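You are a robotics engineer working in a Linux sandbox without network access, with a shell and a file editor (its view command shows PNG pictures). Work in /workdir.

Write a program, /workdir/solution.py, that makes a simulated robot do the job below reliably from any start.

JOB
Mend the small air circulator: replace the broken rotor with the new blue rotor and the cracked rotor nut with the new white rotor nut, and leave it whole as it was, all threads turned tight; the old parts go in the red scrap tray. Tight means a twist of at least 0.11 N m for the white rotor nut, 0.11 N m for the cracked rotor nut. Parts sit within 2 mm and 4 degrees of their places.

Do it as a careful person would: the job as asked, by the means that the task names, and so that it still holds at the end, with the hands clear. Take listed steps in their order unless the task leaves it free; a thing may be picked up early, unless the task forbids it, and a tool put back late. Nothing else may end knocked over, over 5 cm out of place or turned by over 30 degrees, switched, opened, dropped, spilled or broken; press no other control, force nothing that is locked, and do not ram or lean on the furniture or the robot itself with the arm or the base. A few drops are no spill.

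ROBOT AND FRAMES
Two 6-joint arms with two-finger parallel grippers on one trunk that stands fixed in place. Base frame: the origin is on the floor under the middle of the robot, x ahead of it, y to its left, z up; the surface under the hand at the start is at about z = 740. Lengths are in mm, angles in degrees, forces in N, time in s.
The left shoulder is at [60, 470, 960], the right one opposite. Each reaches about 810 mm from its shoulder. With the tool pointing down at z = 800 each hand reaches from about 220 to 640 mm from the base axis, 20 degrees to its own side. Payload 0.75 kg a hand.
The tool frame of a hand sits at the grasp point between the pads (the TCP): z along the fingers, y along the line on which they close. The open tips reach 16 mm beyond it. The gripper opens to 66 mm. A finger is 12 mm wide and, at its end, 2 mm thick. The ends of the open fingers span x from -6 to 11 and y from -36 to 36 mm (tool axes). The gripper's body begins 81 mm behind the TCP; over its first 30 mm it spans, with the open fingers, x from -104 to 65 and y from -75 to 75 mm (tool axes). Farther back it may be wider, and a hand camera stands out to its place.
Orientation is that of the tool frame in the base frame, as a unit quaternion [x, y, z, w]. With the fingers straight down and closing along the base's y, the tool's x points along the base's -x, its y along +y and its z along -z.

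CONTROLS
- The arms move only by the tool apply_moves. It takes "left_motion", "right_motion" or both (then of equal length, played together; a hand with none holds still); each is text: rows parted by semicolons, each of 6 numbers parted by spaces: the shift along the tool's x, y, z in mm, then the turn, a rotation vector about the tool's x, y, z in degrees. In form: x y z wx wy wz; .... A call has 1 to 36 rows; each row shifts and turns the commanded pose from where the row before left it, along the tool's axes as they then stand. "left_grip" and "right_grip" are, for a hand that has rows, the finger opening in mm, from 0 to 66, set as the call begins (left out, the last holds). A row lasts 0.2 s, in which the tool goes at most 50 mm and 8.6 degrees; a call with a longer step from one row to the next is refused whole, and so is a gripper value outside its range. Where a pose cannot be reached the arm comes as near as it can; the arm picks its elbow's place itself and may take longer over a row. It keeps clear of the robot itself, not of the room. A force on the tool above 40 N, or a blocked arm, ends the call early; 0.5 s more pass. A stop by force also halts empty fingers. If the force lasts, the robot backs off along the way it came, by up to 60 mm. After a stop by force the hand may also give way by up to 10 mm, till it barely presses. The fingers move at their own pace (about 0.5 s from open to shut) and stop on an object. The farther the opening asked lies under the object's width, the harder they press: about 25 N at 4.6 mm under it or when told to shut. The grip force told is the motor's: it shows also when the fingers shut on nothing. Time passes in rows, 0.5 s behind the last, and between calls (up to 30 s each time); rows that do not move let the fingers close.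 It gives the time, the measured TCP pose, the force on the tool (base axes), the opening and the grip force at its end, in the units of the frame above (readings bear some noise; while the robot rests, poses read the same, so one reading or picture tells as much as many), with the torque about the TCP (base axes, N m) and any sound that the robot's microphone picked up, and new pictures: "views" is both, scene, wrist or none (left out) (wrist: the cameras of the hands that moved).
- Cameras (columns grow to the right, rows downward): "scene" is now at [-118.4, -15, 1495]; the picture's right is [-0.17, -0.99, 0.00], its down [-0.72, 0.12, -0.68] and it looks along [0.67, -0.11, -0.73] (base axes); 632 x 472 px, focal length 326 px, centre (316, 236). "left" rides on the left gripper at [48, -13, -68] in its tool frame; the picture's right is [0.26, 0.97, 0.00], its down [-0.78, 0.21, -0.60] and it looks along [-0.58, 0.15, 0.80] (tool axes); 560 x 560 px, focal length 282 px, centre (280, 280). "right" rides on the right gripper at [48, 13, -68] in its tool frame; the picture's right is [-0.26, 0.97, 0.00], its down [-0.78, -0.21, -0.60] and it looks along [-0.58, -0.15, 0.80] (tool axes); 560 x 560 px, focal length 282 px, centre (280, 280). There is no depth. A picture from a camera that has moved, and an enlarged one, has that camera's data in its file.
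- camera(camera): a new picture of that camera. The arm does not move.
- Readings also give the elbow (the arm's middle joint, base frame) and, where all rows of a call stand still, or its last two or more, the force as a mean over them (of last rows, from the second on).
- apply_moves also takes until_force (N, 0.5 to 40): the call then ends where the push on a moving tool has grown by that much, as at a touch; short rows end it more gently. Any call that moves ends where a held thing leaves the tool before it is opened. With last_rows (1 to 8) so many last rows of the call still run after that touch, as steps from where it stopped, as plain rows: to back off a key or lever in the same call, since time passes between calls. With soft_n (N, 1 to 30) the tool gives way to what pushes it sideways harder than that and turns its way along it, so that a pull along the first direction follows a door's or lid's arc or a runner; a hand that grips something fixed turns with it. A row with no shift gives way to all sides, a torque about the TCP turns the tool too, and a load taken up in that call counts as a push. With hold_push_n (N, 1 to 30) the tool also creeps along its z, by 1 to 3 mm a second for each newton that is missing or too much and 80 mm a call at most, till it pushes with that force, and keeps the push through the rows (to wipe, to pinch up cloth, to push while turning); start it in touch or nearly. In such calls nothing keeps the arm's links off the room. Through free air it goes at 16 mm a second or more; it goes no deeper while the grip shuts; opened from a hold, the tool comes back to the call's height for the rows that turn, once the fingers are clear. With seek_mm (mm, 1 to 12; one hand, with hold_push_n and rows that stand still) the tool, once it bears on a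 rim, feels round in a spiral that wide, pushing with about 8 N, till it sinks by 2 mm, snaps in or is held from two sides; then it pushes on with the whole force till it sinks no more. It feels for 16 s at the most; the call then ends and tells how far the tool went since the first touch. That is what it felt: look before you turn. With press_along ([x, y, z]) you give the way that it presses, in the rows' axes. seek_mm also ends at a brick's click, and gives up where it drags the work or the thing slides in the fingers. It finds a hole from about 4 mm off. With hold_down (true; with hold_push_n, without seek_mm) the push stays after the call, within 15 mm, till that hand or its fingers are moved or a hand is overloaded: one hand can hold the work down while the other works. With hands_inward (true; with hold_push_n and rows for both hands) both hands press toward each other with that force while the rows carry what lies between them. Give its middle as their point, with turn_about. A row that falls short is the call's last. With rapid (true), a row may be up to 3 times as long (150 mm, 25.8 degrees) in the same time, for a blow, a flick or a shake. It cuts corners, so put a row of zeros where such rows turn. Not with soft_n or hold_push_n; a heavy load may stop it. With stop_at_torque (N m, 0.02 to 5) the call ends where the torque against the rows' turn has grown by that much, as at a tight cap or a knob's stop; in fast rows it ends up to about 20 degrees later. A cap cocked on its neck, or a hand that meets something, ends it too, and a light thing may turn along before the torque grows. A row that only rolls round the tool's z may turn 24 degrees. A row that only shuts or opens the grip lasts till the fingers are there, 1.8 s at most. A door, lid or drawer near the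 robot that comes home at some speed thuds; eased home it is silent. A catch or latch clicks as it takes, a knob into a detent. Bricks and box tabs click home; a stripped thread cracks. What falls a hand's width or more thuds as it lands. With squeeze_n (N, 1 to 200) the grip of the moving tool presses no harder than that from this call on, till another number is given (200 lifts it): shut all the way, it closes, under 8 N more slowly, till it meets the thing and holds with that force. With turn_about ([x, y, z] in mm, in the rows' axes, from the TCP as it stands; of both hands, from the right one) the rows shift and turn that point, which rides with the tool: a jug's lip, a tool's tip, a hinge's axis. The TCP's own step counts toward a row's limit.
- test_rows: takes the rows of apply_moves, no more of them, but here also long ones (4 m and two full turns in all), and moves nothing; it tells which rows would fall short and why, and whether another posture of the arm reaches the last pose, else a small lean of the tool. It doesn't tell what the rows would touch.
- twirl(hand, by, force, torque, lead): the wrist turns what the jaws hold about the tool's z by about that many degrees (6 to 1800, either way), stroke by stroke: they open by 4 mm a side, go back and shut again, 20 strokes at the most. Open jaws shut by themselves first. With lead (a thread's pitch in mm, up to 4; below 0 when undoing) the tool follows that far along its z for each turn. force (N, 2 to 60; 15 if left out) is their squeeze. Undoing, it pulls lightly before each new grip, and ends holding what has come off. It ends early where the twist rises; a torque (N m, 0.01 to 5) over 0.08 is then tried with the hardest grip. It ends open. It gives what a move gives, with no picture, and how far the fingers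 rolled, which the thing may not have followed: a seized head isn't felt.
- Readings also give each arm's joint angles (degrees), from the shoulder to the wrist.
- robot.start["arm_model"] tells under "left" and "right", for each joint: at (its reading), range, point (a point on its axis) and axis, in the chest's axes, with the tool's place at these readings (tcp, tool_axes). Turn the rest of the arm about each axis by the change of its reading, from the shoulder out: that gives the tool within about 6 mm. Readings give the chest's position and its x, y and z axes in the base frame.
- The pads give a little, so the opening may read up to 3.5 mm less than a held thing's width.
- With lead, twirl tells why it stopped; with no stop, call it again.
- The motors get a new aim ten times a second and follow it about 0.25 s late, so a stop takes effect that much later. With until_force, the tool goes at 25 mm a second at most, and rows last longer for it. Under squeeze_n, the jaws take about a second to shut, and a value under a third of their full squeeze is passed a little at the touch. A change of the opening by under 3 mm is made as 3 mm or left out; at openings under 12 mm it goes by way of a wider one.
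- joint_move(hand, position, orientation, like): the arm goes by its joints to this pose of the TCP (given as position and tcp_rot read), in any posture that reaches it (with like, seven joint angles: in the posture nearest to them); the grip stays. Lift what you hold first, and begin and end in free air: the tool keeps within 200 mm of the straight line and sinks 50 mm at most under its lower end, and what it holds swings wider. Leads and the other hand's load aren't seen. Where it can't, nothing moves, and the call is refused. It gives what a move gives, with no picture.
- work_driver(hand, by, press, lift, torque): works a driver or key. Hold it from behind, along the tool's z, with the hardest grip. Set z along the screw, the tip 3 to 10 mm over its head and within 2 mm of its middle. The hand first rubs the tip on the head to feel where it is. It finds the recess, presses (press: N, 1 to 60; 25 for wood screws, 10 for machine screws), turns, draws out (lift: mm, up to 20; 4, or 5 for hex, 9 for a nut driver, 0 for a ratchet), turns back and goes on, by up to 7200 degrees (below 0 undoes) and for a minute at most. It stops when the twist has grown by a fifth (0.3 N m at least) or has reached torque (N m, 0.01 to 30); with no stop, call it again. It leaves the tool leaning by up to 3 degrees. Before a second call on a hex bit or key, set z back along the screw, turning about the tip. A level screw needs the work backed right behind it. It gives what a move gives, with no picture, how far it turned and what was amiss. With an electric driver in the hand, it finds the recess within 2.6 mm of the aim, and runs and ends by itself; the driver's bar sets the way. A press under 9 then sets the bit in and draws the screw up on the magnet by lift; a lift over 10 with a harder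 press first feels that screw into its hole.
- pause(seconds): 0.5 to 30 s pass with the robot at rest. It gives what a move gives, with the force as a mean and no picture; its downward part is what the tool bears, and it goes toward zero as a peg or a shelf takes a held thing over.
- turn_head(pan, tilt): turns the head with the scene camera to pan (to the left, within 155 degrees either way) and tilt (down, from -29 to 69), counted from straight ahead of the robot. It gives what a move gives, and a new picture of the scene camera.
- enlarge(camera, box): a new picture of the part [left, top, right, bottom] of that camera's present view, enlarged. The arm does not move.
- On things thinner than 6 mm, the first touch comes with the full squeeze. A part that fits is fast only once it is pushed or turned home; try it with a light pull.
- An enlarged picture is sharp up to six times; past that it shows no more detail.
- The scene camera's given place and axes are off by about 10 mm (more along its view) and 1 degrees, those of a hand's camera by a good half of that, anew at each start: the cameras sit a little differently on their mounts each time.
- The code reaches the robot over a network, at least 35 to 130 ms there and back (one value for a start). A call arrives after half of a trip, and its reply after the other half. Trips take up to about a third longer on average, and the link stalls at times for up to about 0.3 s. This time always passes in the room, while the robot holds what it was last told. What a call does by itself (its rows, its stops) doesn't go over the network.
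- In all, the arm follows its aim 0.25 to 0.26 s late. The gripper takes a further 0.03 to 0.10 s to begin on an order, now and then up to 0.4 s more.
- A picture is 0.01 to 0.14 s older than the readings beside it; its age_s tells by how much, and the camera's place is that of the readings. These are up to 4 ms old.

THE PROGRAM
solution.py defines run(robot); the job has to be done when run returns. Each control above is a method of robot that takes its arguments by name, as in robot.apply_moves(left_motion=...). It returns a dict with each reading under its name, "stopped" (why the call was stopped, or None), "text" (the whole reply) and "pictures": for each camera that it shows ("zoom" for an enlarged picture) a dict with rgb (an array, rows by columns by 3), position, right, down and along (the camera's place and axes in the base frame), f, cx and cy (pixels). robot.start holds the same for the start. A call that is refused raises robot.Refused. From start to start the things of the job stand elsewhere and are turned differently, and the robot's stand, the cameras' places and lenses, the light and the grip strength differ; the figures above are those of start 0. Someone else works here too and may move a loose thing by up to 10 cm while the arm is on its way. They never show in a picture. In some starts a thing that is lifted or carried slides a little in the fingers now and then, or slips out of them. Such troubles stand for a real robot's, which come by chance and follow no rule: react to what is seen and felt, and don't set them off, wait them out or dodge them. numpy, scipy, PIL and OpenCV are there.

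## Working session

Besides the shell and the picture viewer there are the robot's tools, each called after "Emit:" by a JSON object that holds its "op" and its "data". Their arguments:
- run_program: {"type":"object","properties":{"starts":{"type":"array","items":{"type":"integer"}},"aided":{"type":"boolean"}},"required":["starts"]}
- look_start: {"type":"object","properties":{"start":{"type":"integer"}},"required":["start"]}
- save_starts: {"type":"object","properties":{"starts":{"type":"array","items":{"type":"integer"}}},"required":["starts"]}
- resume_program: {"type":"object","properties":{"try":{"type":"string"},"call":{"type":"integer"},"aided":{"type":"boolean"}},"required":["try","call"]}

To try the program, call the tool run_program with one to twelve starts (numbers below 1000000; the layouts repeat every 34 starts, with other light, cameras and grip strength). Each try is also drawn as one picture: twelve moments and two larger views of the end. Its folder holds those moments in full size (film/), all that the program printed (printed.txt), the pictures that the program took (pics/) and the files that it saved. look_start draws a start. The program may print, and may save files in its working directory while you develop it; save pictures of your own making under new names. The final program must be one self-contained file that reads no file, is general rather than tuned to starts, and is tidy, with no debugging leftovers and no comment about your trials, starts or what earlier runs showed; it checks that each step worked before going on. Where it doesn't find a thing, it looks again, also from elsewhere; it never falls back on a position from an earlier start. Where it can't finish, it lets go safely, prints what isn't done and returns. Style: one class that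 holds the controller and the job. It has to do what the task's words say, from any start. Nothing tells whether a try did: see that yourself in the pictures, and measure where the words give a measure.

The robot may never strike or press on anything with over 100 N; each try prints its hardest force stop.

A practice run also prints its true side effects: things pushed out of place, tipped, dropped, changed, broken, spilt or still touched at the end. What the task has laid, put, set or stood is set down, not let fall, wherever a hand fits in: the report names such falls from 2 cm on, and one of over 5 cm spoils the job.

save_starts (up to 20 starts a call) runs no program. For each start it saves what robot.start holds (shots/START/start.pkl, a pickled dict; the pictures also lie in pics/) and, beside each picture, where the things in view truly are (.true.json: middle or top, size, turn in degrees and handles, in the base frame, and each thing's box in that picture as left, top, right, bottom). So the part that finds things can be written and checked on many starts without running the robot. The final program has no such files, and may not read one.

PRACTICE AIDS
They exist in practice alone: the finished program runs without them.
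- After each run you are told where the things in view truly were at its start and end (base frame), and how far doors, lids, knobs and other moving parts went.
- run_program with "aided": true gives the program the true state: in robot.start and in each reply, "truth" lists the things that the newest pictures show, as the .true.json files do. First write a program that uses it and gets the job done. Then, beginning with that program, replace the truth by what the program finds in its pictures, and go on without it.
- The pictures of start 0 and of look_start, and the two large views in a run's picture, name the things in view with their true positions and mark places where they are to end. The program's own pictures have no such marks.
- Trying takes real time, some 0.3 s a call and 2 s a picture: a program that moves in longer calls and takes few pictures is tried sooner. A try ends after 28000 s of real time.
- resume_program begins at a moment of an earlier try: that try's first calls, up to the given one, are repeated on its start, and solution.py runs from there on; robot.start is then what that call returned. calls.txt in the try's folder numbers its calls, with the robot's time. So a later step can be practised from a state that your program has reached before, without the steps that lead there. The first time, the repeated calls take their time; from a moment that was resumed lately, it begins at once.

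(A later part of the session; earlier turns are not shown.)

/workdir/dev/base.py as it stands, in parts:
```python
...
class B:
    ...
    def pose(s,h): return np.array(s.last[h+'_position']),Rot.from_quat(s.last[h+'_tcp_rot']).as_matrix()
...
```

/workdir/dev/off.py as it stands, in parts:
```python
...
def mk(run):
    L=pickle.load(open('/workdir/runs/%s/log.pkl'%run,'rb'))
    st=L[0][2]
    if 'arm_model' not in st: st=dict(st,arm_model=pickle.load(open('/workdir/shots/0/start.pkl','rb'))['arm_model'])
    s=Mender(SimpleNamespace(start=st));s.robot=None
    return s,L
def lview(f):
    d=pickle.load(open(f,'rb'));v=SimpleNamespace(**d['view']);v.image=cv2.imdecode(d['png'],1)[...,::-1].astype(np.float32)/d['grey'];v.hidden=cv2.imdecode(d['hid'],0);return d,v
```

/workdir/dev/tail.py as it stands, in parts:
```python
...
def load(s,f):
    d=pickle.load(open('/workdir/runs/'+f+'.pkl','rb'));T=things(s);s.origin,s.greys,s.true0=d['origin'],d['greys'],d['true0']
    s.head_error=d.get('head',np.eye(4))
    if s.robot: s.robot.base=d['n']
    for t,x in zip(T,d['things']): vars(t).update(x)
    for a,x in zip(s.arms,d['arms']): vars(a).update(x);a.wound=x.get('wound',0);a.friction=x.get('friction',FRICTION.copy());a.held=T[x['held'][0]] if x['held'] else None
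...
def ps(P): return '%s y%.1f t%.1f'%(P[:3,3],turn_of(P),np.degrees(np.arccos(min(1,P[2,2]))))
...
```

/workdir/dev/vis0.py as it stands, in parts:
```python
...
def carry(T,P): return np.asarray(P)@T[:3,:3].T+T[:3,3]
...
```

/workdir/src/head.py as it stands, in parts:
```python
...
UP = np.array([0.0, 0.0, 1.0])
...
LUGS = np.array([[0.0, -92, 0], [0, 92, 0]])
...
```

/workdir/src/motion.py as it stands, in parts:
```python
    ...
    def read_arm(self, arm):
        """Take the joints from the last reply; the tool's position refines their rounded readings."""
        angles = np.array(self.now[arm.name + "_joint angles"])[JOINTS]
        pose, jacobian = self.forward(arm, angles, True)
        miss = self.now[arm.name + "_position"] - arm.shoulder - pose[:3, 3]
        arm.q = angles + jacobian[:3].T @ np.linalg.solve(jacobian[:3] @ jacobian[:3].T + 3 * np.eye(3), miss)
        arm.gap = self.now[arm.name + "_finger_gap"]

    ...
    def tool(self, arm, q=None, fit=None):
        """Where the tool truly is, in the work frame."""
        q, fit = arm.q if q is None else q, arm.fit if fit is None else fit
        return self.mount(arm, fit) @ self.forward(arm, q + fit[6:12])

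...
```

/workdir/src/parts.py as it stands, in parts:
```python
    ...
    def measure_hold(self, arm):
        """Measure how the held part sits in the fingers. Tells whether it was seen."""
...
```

```bash
cd /workdir && ls runs | tail -30; cat dev/t_land.py; cat dev/off.py; grep -v "^ *[0-9]* loc" runs/065_start9/out.txt | tail -90 | cut -c1-260
```

```text
059_start14
059_start2
059_start4
059_start9
060_start30
060_start31
060_start7
060_start9
061_start12
061_start14
061_start21
061_start3
062_start1
062_start17
062_start20
062_start30
062_start4
062_start7
063_start1
063_start30
063_start4
063_start7
064_start17
064_start20
064_start26
064_start9
065_start17
065_start20
065_start26
065_start9
exec(open('/workdir/dev/off.py').read())
import re
np.set_printoptions(precision=2,suppress=True)
for run in sys.argv[1:]:
  s,L=mk(run);D=sorted(glob.glob('/workdir/runs/%s/s[01]*.pkl'%run))
  if not D: continue
  load(s,D[-1][14:-4]);arm=s.right;fan=None
  for f in sorted(glob.glob('/workdir/runs/%s/o_*.pkl'%run),key=lambda f:int(f.split('_')[-1][:-4])):
    d,v=lview(f);n=int(f.split('_')[-1][:-4])
    if d['tag']=='fan' and d['before']['states'][2]!='fitted': fan=v.pose@d['pose']
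    if d['tag']=='held guard' and fan is not None and norm(v.pose[:2,3])<100:
        in_hand=d['before']['lens']@d['pose']
        s.guard.state='held';s.fan.pose=fan
        r=s.match(v,inv(v.pose)@fan,s.fan_outline,[2,2,.3,.1,.1,.7],4)
        e=step_of(inv(fan)@v.pose@r.pose)
        land=''
        for k in range(n+1,min(n+25,len(L))):
            if 'right_position' not in L[k][2]: continue
            s.now=L[k][2];s.read_arm(arm);G=inv(upright(fan[:3,3]*[1,1,0],turn_of(fan)))@s.tool(arm)@in_hand
            if G[2,3]<102.2: land=step_of(G);break
        print(run,n,'fan via spokes',e[[0,1,5]],'s%.2f'%r.share,'land',land);fan=None
"""offline helpers"""
import sys,pickle,glob,subprocess,numpy as np,cv2
sys.path.insert(0,'/workdir')
src=''.join(open('/workdir/src/%s.py'%n).read() for n in('head','motion','vision','parts','job'))+open('/workdir/dev/tail.py').read()
exec(src)
def mk(run):
    L=pickle.load(open('/workdir/runs/%s/log.pkl'%run,'rb'))
    st=L[0][2]
    if 'arm_model' not in st: st=dict(st,arm_model=pickle.load(open('/workdir/shots/0/start.pkl','rb'))['arm_model'])
    s=Mender(SimpleNamespace(start=st));s.robot=None
    return s,L
def lview(f):
    d=pickle.load(open(f,'rb'));v=SimpleNamespace(**d['view']);v.image=cv2.imdecode(d['png'],1)[...,::-1].astype(np.float32)/d['grey'];v.hidden=cv2.imdecode(d['hid'],0);return d,v
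   811 lower [  0.6   1.8 105.8] to 99.8/3: 103.6/0.2 101.8/0.4 99.8/0.4 [-0.5  0.5]
   812 lower [-0.5  0.5 99.8] to 98.3/1: 96.8/0.1 [-1.8  0.3]
   820 lower [-3.   0.4 97.1] to 92.3/3: 95.8/0.2 95.5/1.8 95.3/3.2 95.2/5.1 [-2.8  0.9]
TRIAL [ 0.4 -0.4 -0.2] fan [-2, 1, 0] y0 t0 
   TT 813[(97, 1), (95, 1)] g[-2, 0, 94] y0 t1 e[98.  95.7] -> 816[(97, 1), (95, 1)] g[-2, 0, 95] y0 t1 e[98.5 95.7] 
   TT 821[(96, 1), (94, 0)] g[-2, 1, 94] y-1 t1 e[96.6 93.7] -> 824[(95, 1), (94, 0)] g[-2, 1, 94] y-1 t1 e[96.7 93.8]
   829 hold guard h92 s0.84 o0 d [-0.2 -1.8  0.1] [-1.2  0.1 -0. ] [ -0.    1.2 112.9] y-0.2 t1.2 T [-1, 1, 111] y0 t1
   settle [ 0.4 -1.4  5.3] 8 [-0.9  1.4 -0.1] [ 0.  -0.2  0.1] fr [27 55 55 10 15 25]
   841 lower [  0.4   1.7 104.3] to 99.8/3: 101.8/-0.5 100.7/0.0 99.3/0.2 [-0.6  0.8]
   842 lower [-0.6  0.8 99.3] to 98.3/1: 98.4/0.4 [-1.   0.6]
   849 lower [-1.5  1.2 98.2] to 92.3/3: 96.3/-0.1 95.4/2.2 95.2/5.0 [-1.7  1.7]
TRIAL [ 0.8 -0.   0.2] fan [-2, 1, 0] y0 t0 
   TT 843[(100, 10), (96, 1)] g[-1, 1, 96] y0 t1 e[99.2 97.7] -> 846[(99, 1), (96, 1)] g[-1, 1, 97] y0 t1 e[99.1 97.2] 
   TT 850[(96, 1), (94, 0)] g[-1, 2, 93] y0 t1 e[96.1 94.3] -> 853[(95, 1), (94, 1)] g[-1, 2, 93] y0 t1 e[95.9 94.2]
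   860 hold guard h91 s0.86 o0 d [ 0.3 -0.3  0.7] [0.  0.1 0. ] [ -20.2 -420.5   20.1] y-0.9 t0.8 T [-21, -420, 19] y-1 t1
   867 approach right guard hd -0 lean 0 roll 0
   shut 875 pt [ -21.1 -418.8   29.1] lag [-0.  -0.  -0.   0.2  0.1 -0.1] F [ 1.8 -0.5  1.9] Mz 0.06 gap 40.7
   880 hold guard h91 s0.89 o0 d [-0.  -0.  -0.4] [-0.1  0.   0.2] [ -1.6   3.  115.3] y-0.4 t0.3 T [-2, 3, 115] y-1 t0
   settle [-0.9  0.9  1.7] 7 [0.9 0.6 0.1] [-0.  -0.2 -0.3] fr [27 55 55 10  7 25]
   893 lower [ -0.5   2.  104.3] to 99.5/3: 102.3/0.3 101.0/0.4 100.5/1.8 100.5/3.2 100.3/3.6 [-0.   2.3]
   895 lower [ -0.    2.3 100.3] to 98.0/1: 100.3/3.0 100.1/4.8 [0.3 2.7]
   896 creep [  1.1   3.3 104.5] 0 err [-0.4 -0.3 -1.6] Fz -1.3
   settle [ 1.5 -0.  -1.6] 8 [ 0.6 -0.1  0.1] [-0.8  0.  -0.3] fr [27 55 55 10 13 25]
   908 lower [ -1.8   3.  103.3] to 99.5/3: 101.0/0.2 100.6/-0.1 100.1/0.2 99.8/0.6 [-2.3  2.8]
   911 lower [-2.3  2.8 99.8] to 98.0/1: 99.4/1.1 99.3/1.4 98.6/1.3 [-2.3  2.1]
   919 lower [-2.4  2.  98.6] to 92.0/3: 98.6/2.4 98.4/3.3 98.4/3.8 98.1/6.3 [-2.2  1.9]
   920 creep [ -1.    2.8 104.5] 0 err [ 0.1  1.  -0.9] Fz -1.6
   settle [-1.5  1.  -0.9] 2 [-1.2 -0.9  0.1] [ 0.3 -0.3 -0.3] fr [28 55 55 10 12 25]
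   928 lower [  0.7   2.4 103.5] to 99.5/3: 102.4/1.0 100.7/1.1 100.7/0.4 100.7/0.9 100.6/3.1 100.7/4.5 [-0.   2.7]
   931 lower [ -0.    2.7 100.7] to 98.0/1: 100.7/1.6 100.7/2.7 100.5/3.6 [0.  2.8]
   932 creep [  0.7   3.4 104.5] 0 err [-0.2 -0.5 -1. ] Fz -1.5
   settle [ 1.7  1.7 -1. ] 3 [-1.2 -0.8 -0.1] [-0.  -0.2  0.1] fr [28 55 55 10 20 25]
   939 lower [ -1.4   0.8 103.5] to 99.5/3: 101.2/-0.6 100.3/0.4 100.2/1.2 99.4/0.1 [-2.7  0. ]
   942 lower [-2.7  0.  99.4] to 98.0/1: 98.6/0.3 98.6/1.4 98.5/0.1 [-3. -0.]
   943 creep [ -1.9   0.8 104.5] 0 err [-1.1 -1.1 -2.6] Fz -3.5
   settle [-3.5 -1.1 -2.6] 8 [-0.2 -0.5  0.1] [ 0.8  0.7 -0.2] fr [26 55 55 10  7 25]
   958 lower [  1.3   1.5 104.5] to 99.5/3: 103.1/0.4 100.7/-0.4 100.7/0.6 100.6/1.3 100.5/1.5 100.5/1.5 100.5/3.5 [1.1 1.9]
   962 lower [  1.1   1.9 100.5] to 98.0/1: 100.2/0.8 100.2/1.5 100.2/2.0 99.9/4.8 [1.9 3. ]
   963 creep [  2.7   3.7 104.5] 0 err [-0.9 -1.2 -3.3] Fz -3.2
   settle [ 2.  -1.  -3.3] 4 [-0.8 -0.  -0.2] [0.4 0.3 0.1] fr [32 55 55 10 11 25]
   976 lower [  0.    3.6 103.9] to 99.5/3: 103.2/0.0 101.3/0.1 101.1/0.5 100.1/2.4 100.1/1.9 100.1/1.4 100.1/1.8 100.1/1.2 100.0/3.9 [0.5 3.7]
   980 lower [  0.5   3.7 100. ] to 98.0/1: 100.2/0.0 100.0/0.7 99.9/2.8 99.8/4.1 [1.1 3.8]
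   981 creep [  2.    4.5 104.5] 0 err [-0.1 -0.5 -0.6] Fz -2.0
   settle [ 1.7  3.2 -0.6] 3 [-0.5  0.4 -0. ] [ 0.2 -0.3 -0. ] fr [37 55 55 10  8 25]
   991 lower [  0.3   0.4 103.8] to 99.5/3: 103.6/0.7 103.4/0.8 101.9/0.8 100.3/2.1 100.2/1.7 100.1/3.0 100.1/4.1 [0.3 0.2]
   994 lower [  0.3   0.2 100.1] to 98.0/1: 100.4/0.1 100.0/1.5 99.8/3.4 [1.4 1. ]
   995 creep [  2.3   1.7 104.5] 0 err [-0.1 -0.3 -0.3] Fz -2.7
SETBACK the guard doesn't go into its place
TRIAL [ 0.3  0.1 -0.6] fan [-2, 1, 0] y0 t0 
   TT 912[(100, 7), (96, 1)] g[-3, 2, 96] y-1 t1 e[99.7 97.5] -> 915[(100, 6), (96, 1)] g[-3, 2, 96] y-1 t1 e[99.8 97.4]
   1001 hold guard h69 s0.69 o0 d [-0.3 -0.7  0.8] [-0.4  0.2 -0.1] [ -1.3  -0.1 118.6] y-0.9 t0.8 T [-2, 0, 117] y0 t1
   settle [-1.  -0.5  3. ] 8 [ 0.8 -1.2 -0.5] [-0.4 -0.4 -1.4] fr [32 55 55 10 17 25]
   1012 lower [ -2.6   0.1 103.2] to 99.5/3: 100.7/0.0 100.1/1.0 [-3.2 -0.4]
   1015 lower [ -3.2  -0.4 100.1] to 98.0/1: 99.9/0.8 99.9/2.4 99.9/3.7 [-2.9 -0.1]
   1016 creep [ -2.1   0.5 104.5] 0 err [ 0.4  0.2 -1. ] Fz -2.3
   settle [-0.2 -0.3 -1. ] 0 fr [32 55 55 10 17 25]
   1019 lower [ -1.7   0.8 103.5] to 99.5/3: 102.4/0.1 100.9/0.8 99.9/0.1 [-2.   0.3]
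   1023 lower [-2.   0.3 99.9] to 98.0/1: 99.9/1.0 99.7/1.1 98.9/2.4 98.6/3.2 [-1.4 -0.2]
   1034 lower [-1.7  0.3 98.4] to 92.0/3: 97.0/0.0 96.2/0.9 95.7/1.8 94.3/1.4 94.2/2.5 94.1/4.0 94.0/5.6 [-1.6  0.6]
TRIAL [-1.4 -1.6  0.2] fan [-2, 1, 0] y0 t0 
   TT 1024[(98, 8), (99, 8)] g[-2, 0, 98] y0 t0 e[98.4 98.8] -> 1027[(97, 1), (97, 1)] g[-2, 0, 98] y0 t0 e[98.2 98.5] 
   TT 1035[(94, 0), (94, 0)] g[-2, 0, 94] y0 t0 e[93.8 94.1] -> 1038[(94, 0), (95, 0)] g[-1, 2, 95] y0 t0 e[94.8 95.5]
   1043 hold guard h96 s0.94 o0 d [-0.  -0.1 -0.6] [-0.2 -0.   0. ] [ -1.    0.6 116.4] y0.4 t0.2 T [-1, 0, 116] y0 t0
   settle [-0.5  0.3  3.3] 8 [ 1.2 -0.1  0.4] [ 0.3 -0.3 -0. ] fr [34 55 55 10  9 25]
   1055 lower [  0.1   1.8 104. ] to 99.5/3: 103.9/1.3 103.6/1.6 98.8/0.3 [-2.3  0.1]
   1056 lower [-2.3  0.1 98.8] to 98.0/1: 98.5/-0.7 [-2.8 -0. ]
   1063 lower [-3.2  0.  99. ] to 92.0/3: 98.3/1.6 98.2/3.4 97.5/4.7 [-3.1 -0.1]
   1064 creep [ -1.9   0.9 104.5] 0 err [-1.2 -0.8 -4.5] Fz -3.8
   settle [-2.3 -2.7 -4.5] 8 [-2.2 -0.4  0. ] [-1.  -0.1 -0.5] fr [25 55 55 10  7 25]
   1075 lower [ -2.1   2.6 103. ] to 99.5/3: 102.8/1.6 101.0/0.5 99.7/1.0 [-2.3  2.3]
   1079 lower [-2.3  2.3 99.7] to 98.0/1: 99.7/0.0 99.7/0.9 99.6/1.6 98.1/1.4 [-2.7  0.5]
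   1087 lower [-2.4  0.4 97.4] to 92.0/3: 97.4/-0.8 96.9/1.5 95.4/0.2 95.1/3.6 [-1.7  0.5]
TRIAL [0.6 0.2 0.2] fan [-2, 1, 0] y0 t0 
   TT 1057[(100, 5), (97, 5)] g[-3, 0, 95] y-1 t1 e[99.7 97.2] -> 1060[(100, 4), (97, 1)] g[-3, 0, 96] y-1 t2 e[100.4  97.5] 
   TT 1080[(100, 11), (96, 1)] g[-2, 1, 95] y-1 t1 e[99.6 96.7] -> 1083[(98, 1), (95, 1)] g[-2, 0, 95] y0 t1 e[98.6 96.2] 
   TT 1088[(95, 1), (94, 0)] g[-2, 1, 93] y0 t1 e[96.1 94. ] -> 1091[(95, 1), (94, 0)] g[-2, 1, 93] y0 t1 e[95.8 94. ]
   1096 hold guard h87 s0.84 o0 d [-0.1 -0.4  0.1] [-0.4 -0.  -0. ] [ -3.3   1.  114.9] y-1.2 t0.3 T [-4, 1, 114] y-1 t0
   settle [-1.7 -0.6  3.1] 4 [-0.6 -0.9 -0.2] [ 0.1 -0.4 -0. ] fr [28 55 55 10  8 25]
   1105 lower [ -1.5   2.3 105.2] to 99.5/3: 105.3/0.0 103.7/0.0 101.7/0.1 99.3/0.2 [-2.8  1.6]
   1111 lower [-2.8  1.6 99.3] to 98.0/1: 98.9/-0.9 98.9/1.9 98.9/1.9 98.8/1.7 98.8/1.3 98.7/3.3 [-2.5  1.5]
   1121 lower [-2.1  2.1 98.8] to 92.0/3: 98.7/1.8 98.6/1.4 97.9/3.1 95.7/1.7 95.0/2.5 94.7/5.3 [-1.9  2.4]
TRIAL [-1.   0.5 -0.7] fan [-2, 1, 0] y0 t0 
   TT 1112[(100, 10), (97, 1)] g[-3, 1, 97] y-1 t1 e[99.4 98. ] -> 1115[(99, 3), (97, 1)] g[-2, 2, 97] y-1 t1 e[99.4 98.2] 
   TT 1122[(95, 1), (94, 1)] g[-2, 2, 93] y0 t1 e[95.5 94. ] -> 1125[(95, 0), (94, 1)] g[-1, 2, 94] y0 t0 e[95.7 94.1]
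   1149 lower [ -1.   93.4 124.9] to 113.4/8: 121.4/0.6 119.2/0.8 119.5/1.6 119.4/4.2 119.3/4.8 119.2/7.6 119.1/8.6 119.0/11.3 [-0.4 94. ]
  SOUND 1153 snap
   1155 lower [ -0.4  94.  119. ] to 113.4/16: 119.2/7.3 119.1/8.3 118.8/10.8 117.8/15.0 117.6/16.8 117.3/19.6 [ 0.1 95.3]
  SOUND 1170 snap
   1172 lower [ -3.5 -90.3 123.4] to 113.2/8: 121.8/1.1 120.4/0.4 119.4/2.3 119.0/4.2 117.9/6.0 117.9/6.3 117.8/9.2 [ -3.4 -90.7]
real time 2784 cpu 17
```

```bash
cd /workdir && diff src_v5/job.py src/job.py | head -150; diff src_v5/motion.py src/motion.py
```

```text
84,90c84
<             if self.lower(arm, foot, mouth[2] - 1.5, 3, slant) < mouth[2] + 1:
<                 self.lower(arm, foot, mouth[2] - part.bite - 2.5, 5 if part in self.pins else 3)
<             if part is self.guard:
<                 self.rock(arm, 2)
<                 self.lower(arm, foot, seat[2] - 2, 4)
<             rim = carry(self.tool(arm) @ part.in_hand, LUGS * (part is self.guard))
<             if rim[:, 2].max() < mouth[2] - part.bite or part is self.new_nut and self.holds_fast(arm):
---
>             if self.lower(arm, foot, mouth[2] - 1.5, 3, slant) < mouth[2] + 1 and self.sinks(arm, foot, mouth[2]):
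96a91,106
>     def sinks(self, arm, foot, mouth):
>         """Lower the held part on from the mouth of its seat. Tells whether it has found its way in.
> 
>         Half way down, the guard is stirred till its pins drop into their holes: left on the lugs, they would topple.
>         """
>         part = arm.held
>         if part is not self.guard:
>             return (self.lower(arm, foot, mouth - part.bite - 2.5, 3) < mouth - part.bite
>                     or part is self.new_nut and self.holds_fast(arm))
>         for depth, least, force, radius in ((3, 1.2, 1.5, 2.4), (9, part.bite, 3, 1.5)):
>             self.lower(arm, foot, mouth - depth, force)
>             if carry(self.tool(arm) @ part.in_hand, LUGS)[:, 2].max() > mouth - least:
>                 return False
>             self.stir(arm, foot, radius)
>         return True
> 
150,154c160,161
<         arm, place = self.right, part.pose[:3, 3]
<         heading = self.azimuth(arm, place)
<         for part.lean in range(16):
<             if self.joints_for(arm, self.grip_pose(part, place + 8 * UP, heading, part.lean), 4) is not None:
<                 break
---
>         heading = self.azimuth(self.right, part.pose[:3, 3])
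>         part.lean = self.least_lean(part, heading)
156c163
<         self.approach(arm, part, heading, part.lean, roll)
---
>         self.approach(self.right, part, heading, part.lean, roll)
182,200c189,196
<     def turn_fan(self, wanted):
<         """Turn the closed fan by the guard's hub while a turn is wanted; should the hub slip, bear some of its weight."""
<         for pull in (1, 2, 3, 4, 4):
<             if wanted():
<                 self.wrench(self.guard, wanted() + np.copysign(3, wanted()), -pull)
<         if wanted():
<             raise Setback("the fan doesn't turn on its board")
< 
<     def turn_to_reach(self, pin):
<         """The turn of the fan that an upright hand needs to reach the pin."""
<         for turn in sorted(range(-90, 91, 3), key=abs):
<             fan = self.fan.pose @ upright(0, turn)
<             pose = self.grip_pose(pin, carry(fan, pin.seat), turn_of(fan), 0)
<             if self.joints_for(self.right, pose, 10 if turn else 3) is not None:
<                 return turn
<         raise Setback("the guard pin is out of reach")
< 
<     def turn_to_start(self):
<         return -turn_of(self.fan.pose) if abs(turn_of(self.fan.pose)) > 8 else 0
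---
>     def turn_fan_back(self):
>         """Turn the closed fan by the guard's hub to how it stood; should the hub slip, bear some of its weight."""
>         for pull in (1, 2, 3, 4):
>             turn = turn_of(self.fan.pose)
>             if abs(turn) > 12:
>                 self.wrench(self.guard, -turn, -pull)
>         if abs(turn_of(self.fan.pose)) > 25:
>             raise Setback("the fan doesn't turn back on its board")
306,308c302,303
<         for push, pull in [(8, 0), (12, 0), (10, 4), (16, 8), (12, 8)] if pin.latched is not False else ():
<             self.turn_fan(partial(self.turn_to_reach, pin))
<             self.squeeze_pin(pin, push, pull)
---
>         for _ in range(3 if pin.latched is not False else 0):
>             self.pry_pin(pin)
315,316c310,311
<     def squeeze_pin(self, pin, push, most):
<         """Upright fingers that shut with their tips pressed on the lug squeeze the pin's collar upward.
---
>     def pry_pin(self, pin):
>         """Grip the pin with the fingertips on the lug and lean the hand back, so that they lever it out.
318c313
<         A pull on top of that must stay light, or the fan would tip.
---
>         That force stays within the fan, which a pull would tip.
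320c315,317
<         arm, point = self.right, self.pinch(pin)
---
>         arm, point, place, heading = self.right, self.pinch(pin), self.seat_of(pin), turn_of(self.fan.pose)
>         if self.least_lean(pin, heading) > 3:
>             heading += np.copysign(45, self.azimuth(arm, place) - heading)
322,325c319,321
<         self.approach(arm, pin, turn_of(self.fan.pose), 0)
<         self.set_grip(arm, pin.width + 5)
<         self.lower(arm, point, pin.level + 13, push)
<         low = carry(self.tool(arm), point)
---
>         self.approach(arm, pin, heading, self.least_lean(pin, heading))
>         self.set_grip(arm, pin.width + 4)
>         self.lower(arm, point, pin.level + 13, 4)
327,337c323,338
<         for pull in range(0, most + 1, 2):
<             if pin.latched and carry(self.tool(arm), point)[2] < low[2] + 2:
<                 self.creep(arm, point, low + 4 * UP, -pull)
<         rise = self.lower(arm, point, low[2] + 1.5, 3, self.slant(arm, point)) - low[2]
<         if rise > 3.5:
<             pin.pose = shifted(pin.pose, (rise + 1) * UP)
<             self.take_over(arm, pin)
<             self.stand_pin(pin)
<         else:
<             self.let_go(pin)
<             self.rise(arm, 20)
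---
>         start, pivot, leaned = self.tool(arm), carry(self.tool(arm), point), 0
>         for loose in (not pin.latched for _ in range(6)):
>             self.lean_over(start, pivot, heading, leaned + np.array([1.3, 2.7, 4]), self.winding(arm, point, 5))
>             leaned += 4
>             if loose and (leaned > 12 or pin.latched is False):
>                 break
>         low = carry(self.tool(arm), point)
>         for pull in (0, 2):
>             if not pin.latched and carry(self.tool(arm), point)[2] < low[2] + 0.8:
>                 self.creep(arm, point, low + 2 * UP, -pull)
>         self.lower(arm, point, low[2] + 2.5, 2, self.slant(arm, point))
>         self.relax(arm)
>         self.set_grip(arm, pin.width + 10)
>         if norm(carry(self.tool(arm), point)[:2] - low[:2]) > 2.5:
>             self.settle(arm, point, low + 1.5 * UP, 1.5, 3)
>         self.rise(arm, 20)
339,342c340,345
<     def stand_pin(self, pin):
<         """Put a pin that has come out back into its lug."""
<         self.insert(self.right, self.fan, pin.seat, self.carry_to(self.right, pin, self.seat_of(pin)))
<         self.release(self.right, "fitted", pin.seat[2])
---
>     def lean_over(self, start, pivot, heading, angles, wound):
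>         """Lean the right hand from its starting pose through these angles, about a pivot."""
>         arm = self.right
>         path = [self.joints_for(arm, frame(pivot, spin(along(heading - 90) * angle)) @ shifted(start, -pivot))
>                 for angle in angles]
>         self.follow(arm, [arm.q] + [q for q in path if q is not None], wound=wound)
432,433d434
<                 if pin.state != "fitted":
<                     self.stand_pin(pin)
436c437
<             self.turn_fan(self.turn_to_start)
---
>             self.turn_fan_back()
279,282c279,285
<     def rock(self, arm, angle):
<         """Roll the hand to and fro while it bears on."""
<         shares = np.sin(np.linspace(0, 2 * np.pi, 13))
<         self.play(arm, [arm.command + np.eye(6)[5] * angle * share for share in shares[1:]])
---
>     def stir(self, arm, point, radius):
>         """Bring a point on the tool twice round a small circle and back, while the hand rolls a little to and fro."""
>         phases = np.linspace(0, 4 * np.pi, 35)
>         reach = radius / norm(self.levers(arm, point)[:2], axis=0).clip(1)
>         ways = np.c_[np.sin(phases), 0 * phases, 0 * phases, 0 * phases, np.cos(phases), 0.35 * np.sin(2.5 * phases)]
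>         self.relax(arm)
>         self.follow(arm, list(arm.q + ways * reach * np.minimum(1, 3 * np.sin(phases / 4))[:, None]))
```

```bash
cd /workdir && for r in 065_start17 065_start20 065_start26; do echo == $r; grep -c TRIAL runs/$r/out.txt; grep -E "TT|TRIAL|SETB" runs/$r/out.txt | cut -c1-200 | tail -22; grep -E "lower|settle|hold" runs/$r/out.txt | tail -7 | cut -c1-220; done
```

```text
== 065_start17
7
TRIAL [ 1.1 -0.4 -0. ] fan [0, 0, 0] y0 t0 
   TT 134[(98, 1), (96, 1)] g[0, 0, 96] y0 t1 e[98.2 96.9] -> 137[(101, 0), (101, 0)] g[3, 3, 101] y0 t0 e[101.8 102. ]
TRIAL [1.  0.2 0.3] fan [0, 0, 0] y0 t0 
   TT 259[(98, 1), (95, 1)] g[1, 0, 95] y0 t1 e[98.8 96.8] -> 262[(98, 2), (96, 2)] g[0, 1, 93] y0 t2 e[98.8 97.2] 
   TT 270[(95, 1), (94, 0)] g[1, 1, 93] y0 t1 e[95.6 94.1] -> 273[(97, 1), (95, 1)] g[1, 2, 95] y0 t1 e[97.7 95.7]
TRIAL [-0.5  0.7  0.4] fan [0, 0, 0] y0 t0 
   TT 310[(95, 0), (96, 0)] g[0, 0, 96] y0 t0 e[96.8 97.1] -> 313[(96, 0), (97, 0)] g[0, 1, 97] y0 t0 e[97.1 98.1] 
   TT 321[(94, 0), (94, 0)] g[0, 0, 94] y0 t0 e[94.1 93.5] -> 324[(94, 0), (94, 0)] g[0, 0, 94] y0 t0 e[94.2 94.1]
SETBACK the guard doesn't go into its place
TRIAL [-1.6  0.2 -0.5] fan [-1, 1, 0] y1 t0 
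   TT 341[(100, 12), (96, 1)] g[-2, 0, 96] y-1 t1 e[98.7 97.4] -> 344[(101, 10), (96, 1)] g[-4, 0, 96] y-1 t1 e[99.1 98.1] 
   TT 392[(101, 9), (98, 1)] g[-4, 1, 98] y-1 t1 e[99.1 99.4] -> 395[(101, 0), (102, 0)] g[-2, 4, 102] y-1 t0 e[101.1 103. ]
TRIAL [ 0.1 -0.5 -0.1] fan [0, 1, 0] y1 t0 
   TT 484[(97, 6), (97, 8)] g[0, 2, 95] y1 t1 e[97.1 97.2] -> 487[(96, 1), (95, 1)] g[0, 2, 95] y1 t1 e[96.2 96.5] 
   TT 490[(95, 1), (94, 0)] g[0, 2, 94] y1 t0 e[93.8 94.8] -> 493[(94, 0), (94, 0)] g[1, 2, 94] y1 t0 e[94.6 95.1]
TRIAL [-0.4 -0.3 -0.3] fan [0, 1, 0] y1 t0 
   TT 513[(98, 1), (98, 1)] g[-1, 0, 98] y1 t0 e[99. 98.] -> 516[(98, 0), (97, 0)] g[-1, 0, 98] y1 t0 e[99.  97.5] 
   TT 522[(94, 0), (94, 0)] g[0, 1, 94] y1 t0 e[94.2 93.4] -> 525[(94, 0), (94, 0)] g[0, 1, 94] y1 t0 e[94.5 93.6]
TRIAL [-0.3  0.   0.6] fan [0, 1, 0] y1 t0 
   TT 547[(100, 13), (100, 12)] g[-1, 0, 97] y2 t1 e[98.5 98.8] -> 550[(99, 10), (100, 13)] g[-2, -1, 97] y1 t1 e[98.9 98.6] 
   TT 569[(100, 21), (100, 3)] g[-2, 1, 97] y2 t1 e[98.5 99.5] -> 572[(101, 29), (100, 1)] g[-1, 2, 96] y1 t2 e[ 97.6 100.3] 
   TT 580[(98, 40), (97, 4)] g[0, 2, 93] y1 t1 e[94.6 96.1] -> 583[(98, 41), (97, 4)] g[0, 2, 94] y1 t1 e[94.7 96.9]
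   541 lower [ -0.9   0.4 107. ] to 99.9/3: 104.5/0.1 100.3/-1.5 [-3.  -1.3]
   546 lower [ -3.   -1.3 100.3] to 98.4/1: 99.5/1.0 99.4/0.6 99.2/2.2 99.1/1.9 98.7/5.6 [-2.  -0.4]
   552 lower [-1.9 -1.2 98.8] to 92.4/3: 98.3/3.2 98.2/4.7 [-1.5 -0.1]
   settle [-1.1 -1.6 -5. ] 8 [-0.7 -0.7 -2.2] [-0.1  0.9 -0.1] fr [30 55 55 10 18 25]
   567 lower [ -0.4   2.3 104.8] to 99.9/3: 104.4/-0.5 104.1/-0.1 102.7/0.7 102.7/1.1 101.4/1.3 100.2/0.6 [-2.3  1.4]
   568 lower [ -2.3   1.4 100.2] to 98.4/1: 99.0/-0.4 [-1.9  1.4]
   579 lower [-0.4  2.6 99. ] to 92.4/3: 96.9/1.2 96.3/3.3 96.3/1.6 96.3/0.6 96.2/2.1 96.1/1.6 95.3/3.3 [0.4 2.1]
== 065_start20
2
TRIAL [ 0.8  0.1 -0.1] fan [0, 0, 0] y0 t0 
   TT 137[(98, 1), (96, 1)] g[0, -1, 96] y0 t1 e[98.6 96.7] -> 140[(95, 0), (94, 0)] g[0, 0, 95] y0 t0 e[95.6 94.8] 
   TT 143[(94, 0), (94, 0)] g[0, 0, 94] y0 t0 e[94.  93.6] -> 146[(94, 0), (94, 0)] g[0, 0, 94] y0 t0 e[94.1 93.5]
TRIAL [-0.6  0.9 -0.2] fan [0, 1, 0] y0 t0 
   TT 183[(100, 7), (100, 18)] g[0, 2, 97] y0 t1 e[99.1 97.7] -> 186[(99, 3), (102, 35)] g[1, 2, 97] y0 t1 e[99.3 98. ] 
   TT 193[(97, 10), (98, 39)] g[1, 2, 94] y0 t1 e[95.6 94.5] -> 196[(98, 2), (100, 36)] g[1, 2, 95] y0 t1 e[97.5 96.9]
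   settle [1.  0.5 7.8] 8 [-1.9 -2.7 -4. ] [ 2.1  2.1 -1.4] fr [36 55 55 10 11 25]
   162 lower [  2.    3.4 103. ] to 99.5/3: 100.5/-1.7 99.5/4.6 [2.8 3.8]
   167 lower [ 2.8  3.8 99.5] to 98.0/1: 101.0/-0.9 99.6/0.6 99.6/1.0 99.5/1.7 99.6/2.5 [2.7 3.7]
   settle [ 4.5  3.7 -0.4] 8 [-0.4  0.2 -1.6] [-0.2  0.6 -1.4] fr [33 55 55 10 28 25]
   178 lower [ -0.4   1.8 101.9] to 99.5/3: 100.4/-1.3 99.9/-1.2 [-0.8  2.2]
   182 lower [-0.8  2.2 99.9] to 98.0/1: 98.9/2.3 98.9/0.5 98.6/-1.3 98.4/1.0 [-0.   2.1]
   192 lower [ 1.   2.4 98.6] to 92.0/3: 97.5/-0.5 97.4/0.9 97.2/2.8 95.1/6.5 95.1/3.7 95.0/4.7 [1.3 2.3]
== 065_start26
2
TRIAL [ 0.4  0.2 -0.1] fan [0, -1, 0] y0 t0 
   TT 126[(99, 2), (97, 1)] g[-1, -1, 97] y0 t1 e[99.1 97.2] -> 129[(97, 2), (95, 2)] g[-1, -1, 93] y0 t2 e[97.6 95.6] 
   TT 136[(94, 0), (95, 1)] g[0, -2, 94] y-1 t0 e[93.4 93.7] -> 139[(94, 0), (94, 0)] g[-1, -2, 94] y-1 t0 e[93.6 94.2]
SETBACK the guard doesn't go into its place
TRIAL [-0.3  0.9 -0.1] fan [0, -1, 0] y0 t0 
   TT 189[(95, 1), (96, 1)] g[-1, -1, 95] y-1 t1 e[93.1 99.1] -> 192[(95, 0), (96, 0)] g[0, 0, 95] y-1 t0 e[92.4 98.9]
   229 lower [  0.6   0.3 105.8] to 99.5/3: 106.2/-0.7 104.8/-1.7 104.6/-1.7 104.8/1.2 102.0/1.8 101.7/0.6 98.6/0.1 [-1.9 -0.9]
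   230 lower [-1.9 -0.9 98.6] to 98.0/1: 97.2/-0.8 [-2.2 -0.2]
   settle [-1.1 -1.5  2.1] 5 [-0.4 -0.3  0.9] [0.3 0.3 0.8] fr [33 55 55 10  7 25]
   244 lower [ -0.1   2.5 105.3] to 99.5/3: 105.3/-0.8 105.3/-1.0 105.3/0.8 105.0/0.6 101.7/0.5 100.2/0.9 100.2/2.7 100.1/5.5 [-0.6  1.1]
   246 lower [ -0.6   1.1 100.1] to 98.0/1: 100.2/-1.1 100.0/4.9 [-0.4  1.3]
   settle [-2.6  0.5 -2.5] 8 [-0.1  0.9 -0. ] [ 1.6 -1.8  2.1] fr [48 55 55 10 15 25]
   262 lower [  3.4  -0.4 105.9] to 99.5/3: 105.9/-0.3 106.0/0.5 106.0/1.9 105.7/1.9 105.5/4.2 103.7/3.6 103.7/4.0 [1. 0.]
```

```bash
cd /workdir && cat > dev/t_land2.py <<'E'
exec(open('/workdir/dev/off.py').read())
import re
np.set_printoptions(precision=1,suppress=True)
for run in sys.argv[1:]:
  s,L=mk(run);D=sorted(glob.glob('/workdir/runs/%s/s[01]*.pkl'%run))
  if not D: continue
  load(s,D[-1][14:-4]);arm=s.right;fan=None;in_hand=None
  F={int(f.split('_')[-1][:-4]):f for f in glob.glob('/workdir/runs/%s/o_*.pkl'%run)}
  prev=None;cross=[None,None];print(run)
  for k in range(len(L)):
    if 'right_position' in L[k][2]: s.now=L[k][2];s.read_arm(arm)
    if k in F:
        d,v=lview(F[k])
        if d['tag']=='fan' and d['before']['states'][2]!='fitted': fan=v.pose@d['pose'];in_hand=None;print(' fan',ps(fan))
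        if d['tag']=='held guard' and fan is not None and norm(v.pose[:2,3])<100:
            s.guard.state='held';arm.held=s.guard;s.guard.in_hand=d['before']['in_hand'];s.look=lambda *a:v
            s.measure_hold(arm);in_hand=s.guard.in_hand
    if in_hand is None or fan is None or arm.gap>43: prev=None;continue
    G=inv(fan)@s.tool(arm)@in_hand
    tips=carry(G,LUGS-.8*UP)-LUGS
    if prev is not None:
        for j in (0,1):
            if prev[j,2]>100>=tips[j,2]: cross[j]=(prev[j],tips[j])
    prev=tips
    P=sorted([t for t in L[k][2].get('truth',[]) if t['name']=='guard pin' and 'centre' in t],key=lambda t:t['centre'][1])
    if L[k][0]=='camera' and len(P)==2:
        for j in (0,1):
            if cross[j] is not None and norm(cross[j][0][:2])<20:
                a,b=cross[j];c=a+(b-a)*(a[2]-100)/(a[2]-b[2])
                print('  ',k,j,a,b,'off',c[:2],'%.1f'%norm(c[:2]),'now',tips[j],(int(P[j]['centre'][2]-761),P[j]['tilt']),'MISS' if P[j]['centre'][2]-761>=100 and P[j]['tilt']>2 else '')
            cross[j]=None
E
python3 dev/t_land2.py 065_start9 065_start17 065_start20 065_start26
```

```text
065_start9
 fan [-0.2  0.2  0.2] y0.2 t0.0
   133 0 [  0.   -1.  100.2] [ 0.2 -0.9 99.7] off [ 0.1 -0.9] 1.0 now [ 1.8  0.8 98.7] (99, 1) 
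   133 1 [  3.8   0.1 103.3] [ 2.5 -1.  99.7] off [ 2.6 -0.9] 2.8 now [ 4.1  0.8 99. ] (100, 13) MISS
   167 0 [  1.   -1.7 101.2] [-1.1 -1.7 99.8] off [-0.8 -1.7] 1.9 now [-1.6 -2.2 98.9] (99, 3) 
   167 1 [  1.5  -3.4 100.5] [ 2.3 -3.2 98.8] off [ 1.8 -3.3] 3.8 now [-0.7 -2.2 96.1] (100, 18) MISS
   179 0 [ -1.5  -1.4 100. ] [-2.5 -0.5 99.9] off [-1.7 -1.1] 2.1 now [-1.  -0.4 95.8] (96, 1) 
   201 0 [ -2.5   0.1 100.1] [-3.6 -1.1 98.8] off [-2.6  0. ] 2.6 now [-3.6 -1.1 98.8] (101, 1) 
   201 1 [  1.6   0.  100.1] [ 0.8  0.1 98.5] off [1.5 0. ] 1.5 now [-0.3 -1.1 96.2] (96, 1) 
   246 0 [  0.3   2.7 100.5] [ 0.2  1.3 99.7] off [0.2 1.9] 1.9 now [ 0.4  2.5 98.5] (100, 3) MISS
   246 1 [  4.5   2.7 100.8] [ 4.3  1.3 98.9] off [4.4 2.1] 4.9 now [ 5.2  2.4 98.9] (101, 12) MISS
   311 0 [  1.4   1.7 100.8] [ 0.2  2.3 98.3] off [1.  1.9] 2.2 now [ 0.7  2.4 98.1] (99, 13) 
   311 1 [  6.8   1.7 100.9] [ 5.7  2.2 98.3] off [6.4 1.8] 6.7 now [ 6.3  2.3 98.1] (101, 7) MISS
   341 0 [ -0.8   3.6 101. ] [-1.3  3.2 99.5] off [-1.2  3.4] 3.6 now [-0.8  3.6 98.7] (101, 0) 
   341 1 [  4.5   3.5 101.6] [ 4.   3.2 99.6] off [4.1 3.2] 5.3 now [ 5.   3.5 98.5] (101, 9) MISS
   368 0 [ -0.9   1.9 100.3] [-2.4 -1.3 98.7] off [-1.2  1.2] 1.7 now [-2.4 -1.3 98.7] (100, 7) MISS
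   368 1 [  1.7   0.7 100.8] [ 0.6  1.9 99.8] off [0.9 1.6] 1.9 now [-0.9 -1.3 96.3] (97, 5) 
   390 0 [ -3.    0.8 100.1] [-1.8  1.8 99.4] off [-2.8  1. ] 2.9 now [-2.4  1.3 98.3] (100, 4) MISS
   390 1 [ -1.5   0.4 100.5] [-1.6  0.3 99.3] off [-1.6  0.3] 1.6 now [-0.5  1.3 97.3] (97, 1) 
   465 0 [ -1.    0.1 100.4] [ 0.2  1.  99.9] off [-0.   0.9] 0.9 now [  0.1   1.1 102.9] (103, 0) 
   465 1 [  3.6  -0.1 102.3] [ 1.7 -1.6 99.7] off [ 2.  -1.4] 2.4 now [  4.7   1.  102.2] (103, 0) 
   480 0 [ -0.2   2.8 100.4] [-1.1  2.2 99.4] off [-0.5  2.6] 2.6 now [-1.9  1.2 98.9] (100, 6) MISS
   480 1 [  0.8   2.8 100.2] [-0.   2.2 98.5] off [0.7 2.7] 2.8 now [-1.   1.2 97.1] (100, 16) MISS
   500 0 [  0.3   3.4 102. ] [-2.3  1.1 99.6] off [-1.9  1.5] 2.4 now [-3.1  0.7 98.8] (100, 12) MISS
   500 1 [  2.1   3.4 101.7] [-0.5  1.1 97.5] off [1.  2.4] 2.7 now [-1.4  0.7 96. ] (96, 2) 
   524 0 [ -1.8   3.  100.7] [-1.6  3.3 99.8] off [-1.7  3.2] 3.6 now [-3.7  2.  98.6] (101, 11) MISS
   524 1 [  1.2   2.9 100.2] [ 1.4  3.3 99.3] off [1.3 3. ] 3.3 now [-0.5  2.  96.9] (100, 17) MISS
   575 0 [ -3.3   1.5 100.4] [-4.8  0.2 99.8] off [-4.3  0.6] 4.3 now [-4.7  0.2 98.9] (100, 0) 
   575 1 [  1.4   0.8 102.5] [ 0.9  0.7 99.2] off [1.  0.7] 1.3 now [ 0.5  0.1 96.6] (96, 2) 
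   619 0 [ -1.3   0.7 101.3] [-2.5  1.8 99.6] off [-2.2  1.5] 2.7 now [ -5.1   0.2 103.3] (104, 2) 
   619 1 [  4.9  -0.3 101.3] [ 3.1 -0.2 99.4] off [ 3.7 -0.2] 3.7 now [  2.3   0.  102.2] (102, 2) 
 fan [-1.   1.5  0.3] y-0.3 t0.1
   653 0 [ -0.5  -0.1 100.7] [-2.  -0.4 99.5] off [-1.3 -0.3] 1.4 now [-1.  -1.2 97.9] (99, 4) 
   653 1 [ -1.6  -0.5 100.8] [-1.5 -0.2 99.6] off [-1.6 -0.3] 1.6 now [-1.1 -1.2 95.7] (96, 1) 
   682 0 [ -0.2   0.6 101.1] [-1.   0.1 99.1] off [-0.7  0.3] 0.7 now [-1.8 -1.  98.3] (99, 2) 
   682 1 [  1.1   0.6 101.1] [ 0.3  0.1 98.3] off [0.8 0.4] 0.9 now [-0.4 -1.  96.6] (97, 1) 
   701 0 [ -0.    2.3 100.4] [-2.4  0.2 99.7] off [-1.3  1.2] 1.8 now [-2.8 -0.5 98.7] (100, 6) MISS
   701 1 [  2.2   2.3 100.6] [-0.1  0.2 98.3] off [1.6 1.7] 2.3 now [-0.6 -0.5 96.6] (97, 1) 
   729 0 [  0.1   1.3 100.9] [-0.2  1.  99.9] off [-0.2  1. ] 1.0 now [ 0.3  1.7 98.7] (99, 2) 
   729 1 [  3.2   1.3 101.1] [ 2.8  1.  99.7] off [2.9 1. ] 3.1 now [ 3.3  1.6 98.7] (100, 0) 
   762 0 [ -2.2   0.2 101.6] [-3.2 -1.3 99.7] off [-3.1 -1.1] 3.3 now [-3.8 -0.7 98.7] (101, 1) 
   762 1 [  2.5  -0.6 101.5] [-0.1  0.2 99.1] off [ 0.9 -0.1] 0.9 now [-1.8 -0.8 95.2] (95, 2) 
   800 0 [  1.8   1.2 102. ] [ 0.1  1.7 99.8] off [0.2 1.6] 1.6 now [  3.9   5.2 103.7] (104, 2) 
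   800 1 [  5.5   1.1 101.1] [ 3.8  1.6 98.7] off [4.7 1.4] 4.9 now [  7.2   5.1 105.6] (106, 2) 
   813 0 [  1.2   0.7 101. ] [ 0.6 -1.1 99.5] off [ 0.8 -0.5] 1.0 now [-0.7 -1.2 96.8] (97, 1) 
   813 1 [  0.4   0.7 100.4] [ 0.3 -1.1 98.1] off [0.4 0.4] 0.5 now [-1.  -1.3 94.7] (95, 1) 
   843 0 [  1.2  -0.2 101. ] [ 1.5 -0.4 99.9] off [ 1.5 -0.4] 1.5 now [ 0.7 -1.  98.1] (100, 10) MISS
   843 1 [  0.   -0.2 100.5] [ 0.4 -0.4 99.3] off [ 0.2 -0.3] 0.3 now [-0.7 -1.  96.7] (96, 1) 
 fan [-1.5  1.5  0. ] y-0.3 t0.0
   912 0 [ -1.7   1.3 100. ] [-1.8  1.2 99.8] off [-1.7  1.3] 2.2 now [-1.8  0.6 98.8] (100, 7) MISS
   912 1 [  0.6   1.5 102.1] [-0.4  0.8 99.4] off [-0.2  0.9] 1.0 now [ 0.2  0.6 96.7] (96, 1) 
   997 0 [ -0.1  -1.2 100.1] [ 0.7 -1.2 99.8] off [ 0.1 -1.2] 1.2 now [  2.9   0.2 102.9] (103, 1) 
   997 1 [  3.5  -0.8 100.7] [ 2.6 -1.2 99. ] off [ 3.2 -1. ] 3.3 now [  5.4   0.2 103.8] (104, 1) 
   1024 0 [ -0.5  -1.6 101.3] [ 0.1 -1.2 99.8] off [-0.  -1.2] 1.2 now [-0.1 -1.7 97.5] (98, 8) 
   1024 1 [ -1.1  -1.2 100.5] [-1.1 -1.2 99.3] off [-1.1 -1.2] 1.6 now [ 0.2 -1.7 98.1] (99, 8) 
   1057 0 [  1.3   0.5 102.7] [-1.2 -1.4 99. ] off [-0.5 -0.9] 1.1 now [-1.7 -1.6 98.8] (100, 5) MISS
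   1057 1 [  2.    0.5 102.8] [-0.5 -1.4 97. ] off [ 0.8 -0.5] 0.9 now [-1.  -1.6 96.5] (97, 5) 
   1080 0 [ -1.3   0.6 100.7] [-1.2  0.8 99.4] off [-1.2  0.7] 1.4 now [-1.4 -1.  98.7] (100, 11) MISS
   1080 1 [ -0.3   1.1 101.4] [-0.7  0.6 99.6] off [-0.6  0.7] 0.9 now [-1.2 -1.1 96. ] (96, 1) 
   1112 0 [ -1.6   0.1 101.1] [-2.1  0.1 99. ] off [-1.8  0.1] 1.8 now [-1.8 -0.  98.6] (100, 10) MISS
   1112 1 [ -0.2   0.1 100.7] [-0.8  0.1 98.1] off [-0.4  0.1] 0.4 now [-0.5 -0.  97.3] (97, 1) 
065_start17
 fan [-0.   0.5  0.2] y0.0 t0.1
   134 0 [  1.6  -0.1 102.5] [ 2.5  0.5 99.9] off [2.4 0.5] 2.5 now [-0.  -0.4 97.3] (98, 1) 
   134 1 [  0.8  -0.1 101.8] [ 1.6  0.5 99.5] off [1.4 0.4] 1.5 now [-0.9 -0.4 95.8] (96, 1) 
   229 0 [ -2.1  -1.8 100.4] [-2.1 -1.3 99.2] off [-2.1 -1.6] 2.7 now [  6.2   1.3 112.6] (112, 2) 
   229 1 [  3.1  -0.8 100. ] [ 1.9 -1.1 99.3] off [ 3.1 -0.8] 3.2 now [  6.9   1.2 108.4] (109, 2) 
   259 0 [  0.3  -1.4 100.5] [ 1.2 -0.7 99.4] off [ 0.7 -1.1] 1.3 now [ 0.3 -0.6 97.9] (98, 1) 
   259 1 [  0.6  -0.3 102.2] [-1.3 -1.4 98.7] off [-0.6 -1. ] 1.2 now [-0.5 -0.7 95.7] (95, 1) 
   310 0 [  0.5   0.2 100.1] [-0.1 -0.  98.4] off [0.5 0.2] 0.5 now [-0.2 -0.1 95.9] (95, 0) 
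   310 1 [  0.6   0.2 100.2] [-0.1 -0.  98.1] off [0.5 0.2] 0.5 now [-0.3 -0.1 96. ] (96, 0) 
   341 0 [ -3.3  -0.5 101.1] [-3.6 -1.  98.6] off [-3.4 -0.7] 3.5 now [-3.4 -0.9 97.8] (100, 12) MISS
   341 1 [  0.6   0.2 105.6] [ -1.2  -0.5 100. ] off [-1.2 -0.5] 1.3 now [-1.4 -0.9 96.3] (96, 1) 
   392 0 [ -4.8   0.2 100.2] [-4.5  0.2 99. ] off [-4.8  0.2] 4.8 now [-5.1  0.  98.2] (101, 9) MISS
   392 1 [ -2.6   0.1 100.8] [-2.3  0.2 99.5] off [-2.5  0.2] 2.5 now [-3.   0.  98.3] (98, 1) 
   453 0 [ -3.7   3.  100.7] [-2.8  3.4 99.8] off [-3.   3.3] 4.5 now [ -3.    0.2 101.6] (102, 2) 
   453 1 [  1.5   0.8 101.3] [ 0.8  0.3 99.4] off [1.  0.4] 1.1 now [ 0.3  0.2 99.6] (101, 5) MISS
 fan [-0.8  0.8  0.4] y1.0 t0.1
   484 0 [  2.2  -0.2 101.3] [ 1.1  0.9 98.8] off [1.7 0.4] 1.7 now [ 0.3  1.4 96. ] (97, 6) 
   484 1 [  2.4  -0.2 102. ] [ 0.8  0.9 99. ] off [1.3 0.5] 1.4 now [-0.5  1.4 95.9] (97, 8) 
   513 0 [ -0.    0.5 100.2] [-0.   0.5 98.4] off [-0.   0.5] 0.5 now [ 0.  -0.6 97.9] (98, 1) 
   513 1 [  0.3   0.5 100.3] [ 0.3  0.5 98.2] off [0.3 0.5] 0.6 now [ 0.3 -0.6 96.7] (98, 1) 
   547 0 [  1.3  -1.1 103.2] [-1.2 -1.9 99.8] off [-1.1 -1.8] 2.1 now [-0.6 -1.  97.4] (100, 13) MISS
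   547 1 [ -0.5  -1.1 103.3] [-3.3 -1.9 98.4] off [-2.4 -1.6] 2.9 now [-1.9 -1.  97.5] (100, 12) MISS
   569 0 [  1.7   2.6 100.5] [ 0.4  1.2 99.6] off [1.  1.8] 2.1 now [-0.2  0.8 97.4] (100, 21) MISS
   569 1 [ -1.1   1.2 100.7] [-2.2  0.8 99.4] off [-1.7  1. ] 2.0 now [-1.9  0.8 98.1] (100, 3) MISS
065_start20
 fan [-0.1 -0.  -0. ] y-0.0 t0.1
   137 0 [  0.5  -0.5 102.9] [ 0.4 -0.9 97.9] off [ 0.4 -0.7] 0.8 now [ 0.4 -0.9 97.9] (98, 1) 
   137 1 [ -0.2  -0.5 101.3] [-0.4 -0.9 95.9] off [-0.3 -0.6] 0.7 now [-0.4 -0.9 95.9] (96, 1) 
   183 0 [ -0.6   1.5 100.4] [-1.3  2.2 99.8] off [-1.  2.] 2.2 now [-0.3  2.1 98.3] (100, 7) MISS
   183 1 [ -0.    1.8 100.5] [ 0.4  1.5 99. ] off [0.1 1.7] 1.7 now [ 0.2  2.1 97. ] (100, 18) MISS
065_start26
 fan [ 0.1 -0.2 -0. ] y0.0 t0.0
   126 0 [  0.2   0.9 101.6] [-0.6 -0.8 98.4] off [-0.2  0. ] 0.2 now [-0.6 -0.8 98.4] (99, 2) 
   126 1 [  0.7   0.9 101.6] [ 0.3 -0.8 96.4] off [0.6 0.3] 0.7 now [ 0.3 -0.8 96.4] (97, 1) 
   189 0 [  0.1   3.4 103. ] [-1.4  2.7 98. ] off [-0.8  3. ] 3.1 now [-2.8  0.4 92.3] (95, 1) 
   189 1 [ -0.3   2.2 103.3] [-1.6  0.3 98.3] off [-1.1  0.9] 1.5 now [-1.6  0.3 98.3] (96, 1) 
   265 0 [ -2.3   0.5 100.1] [-3.9 -0.3 99. ] off [-2.4  0.4] 2.5 now [-4.7  1.5 92.6] (100, 41) MISS
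```

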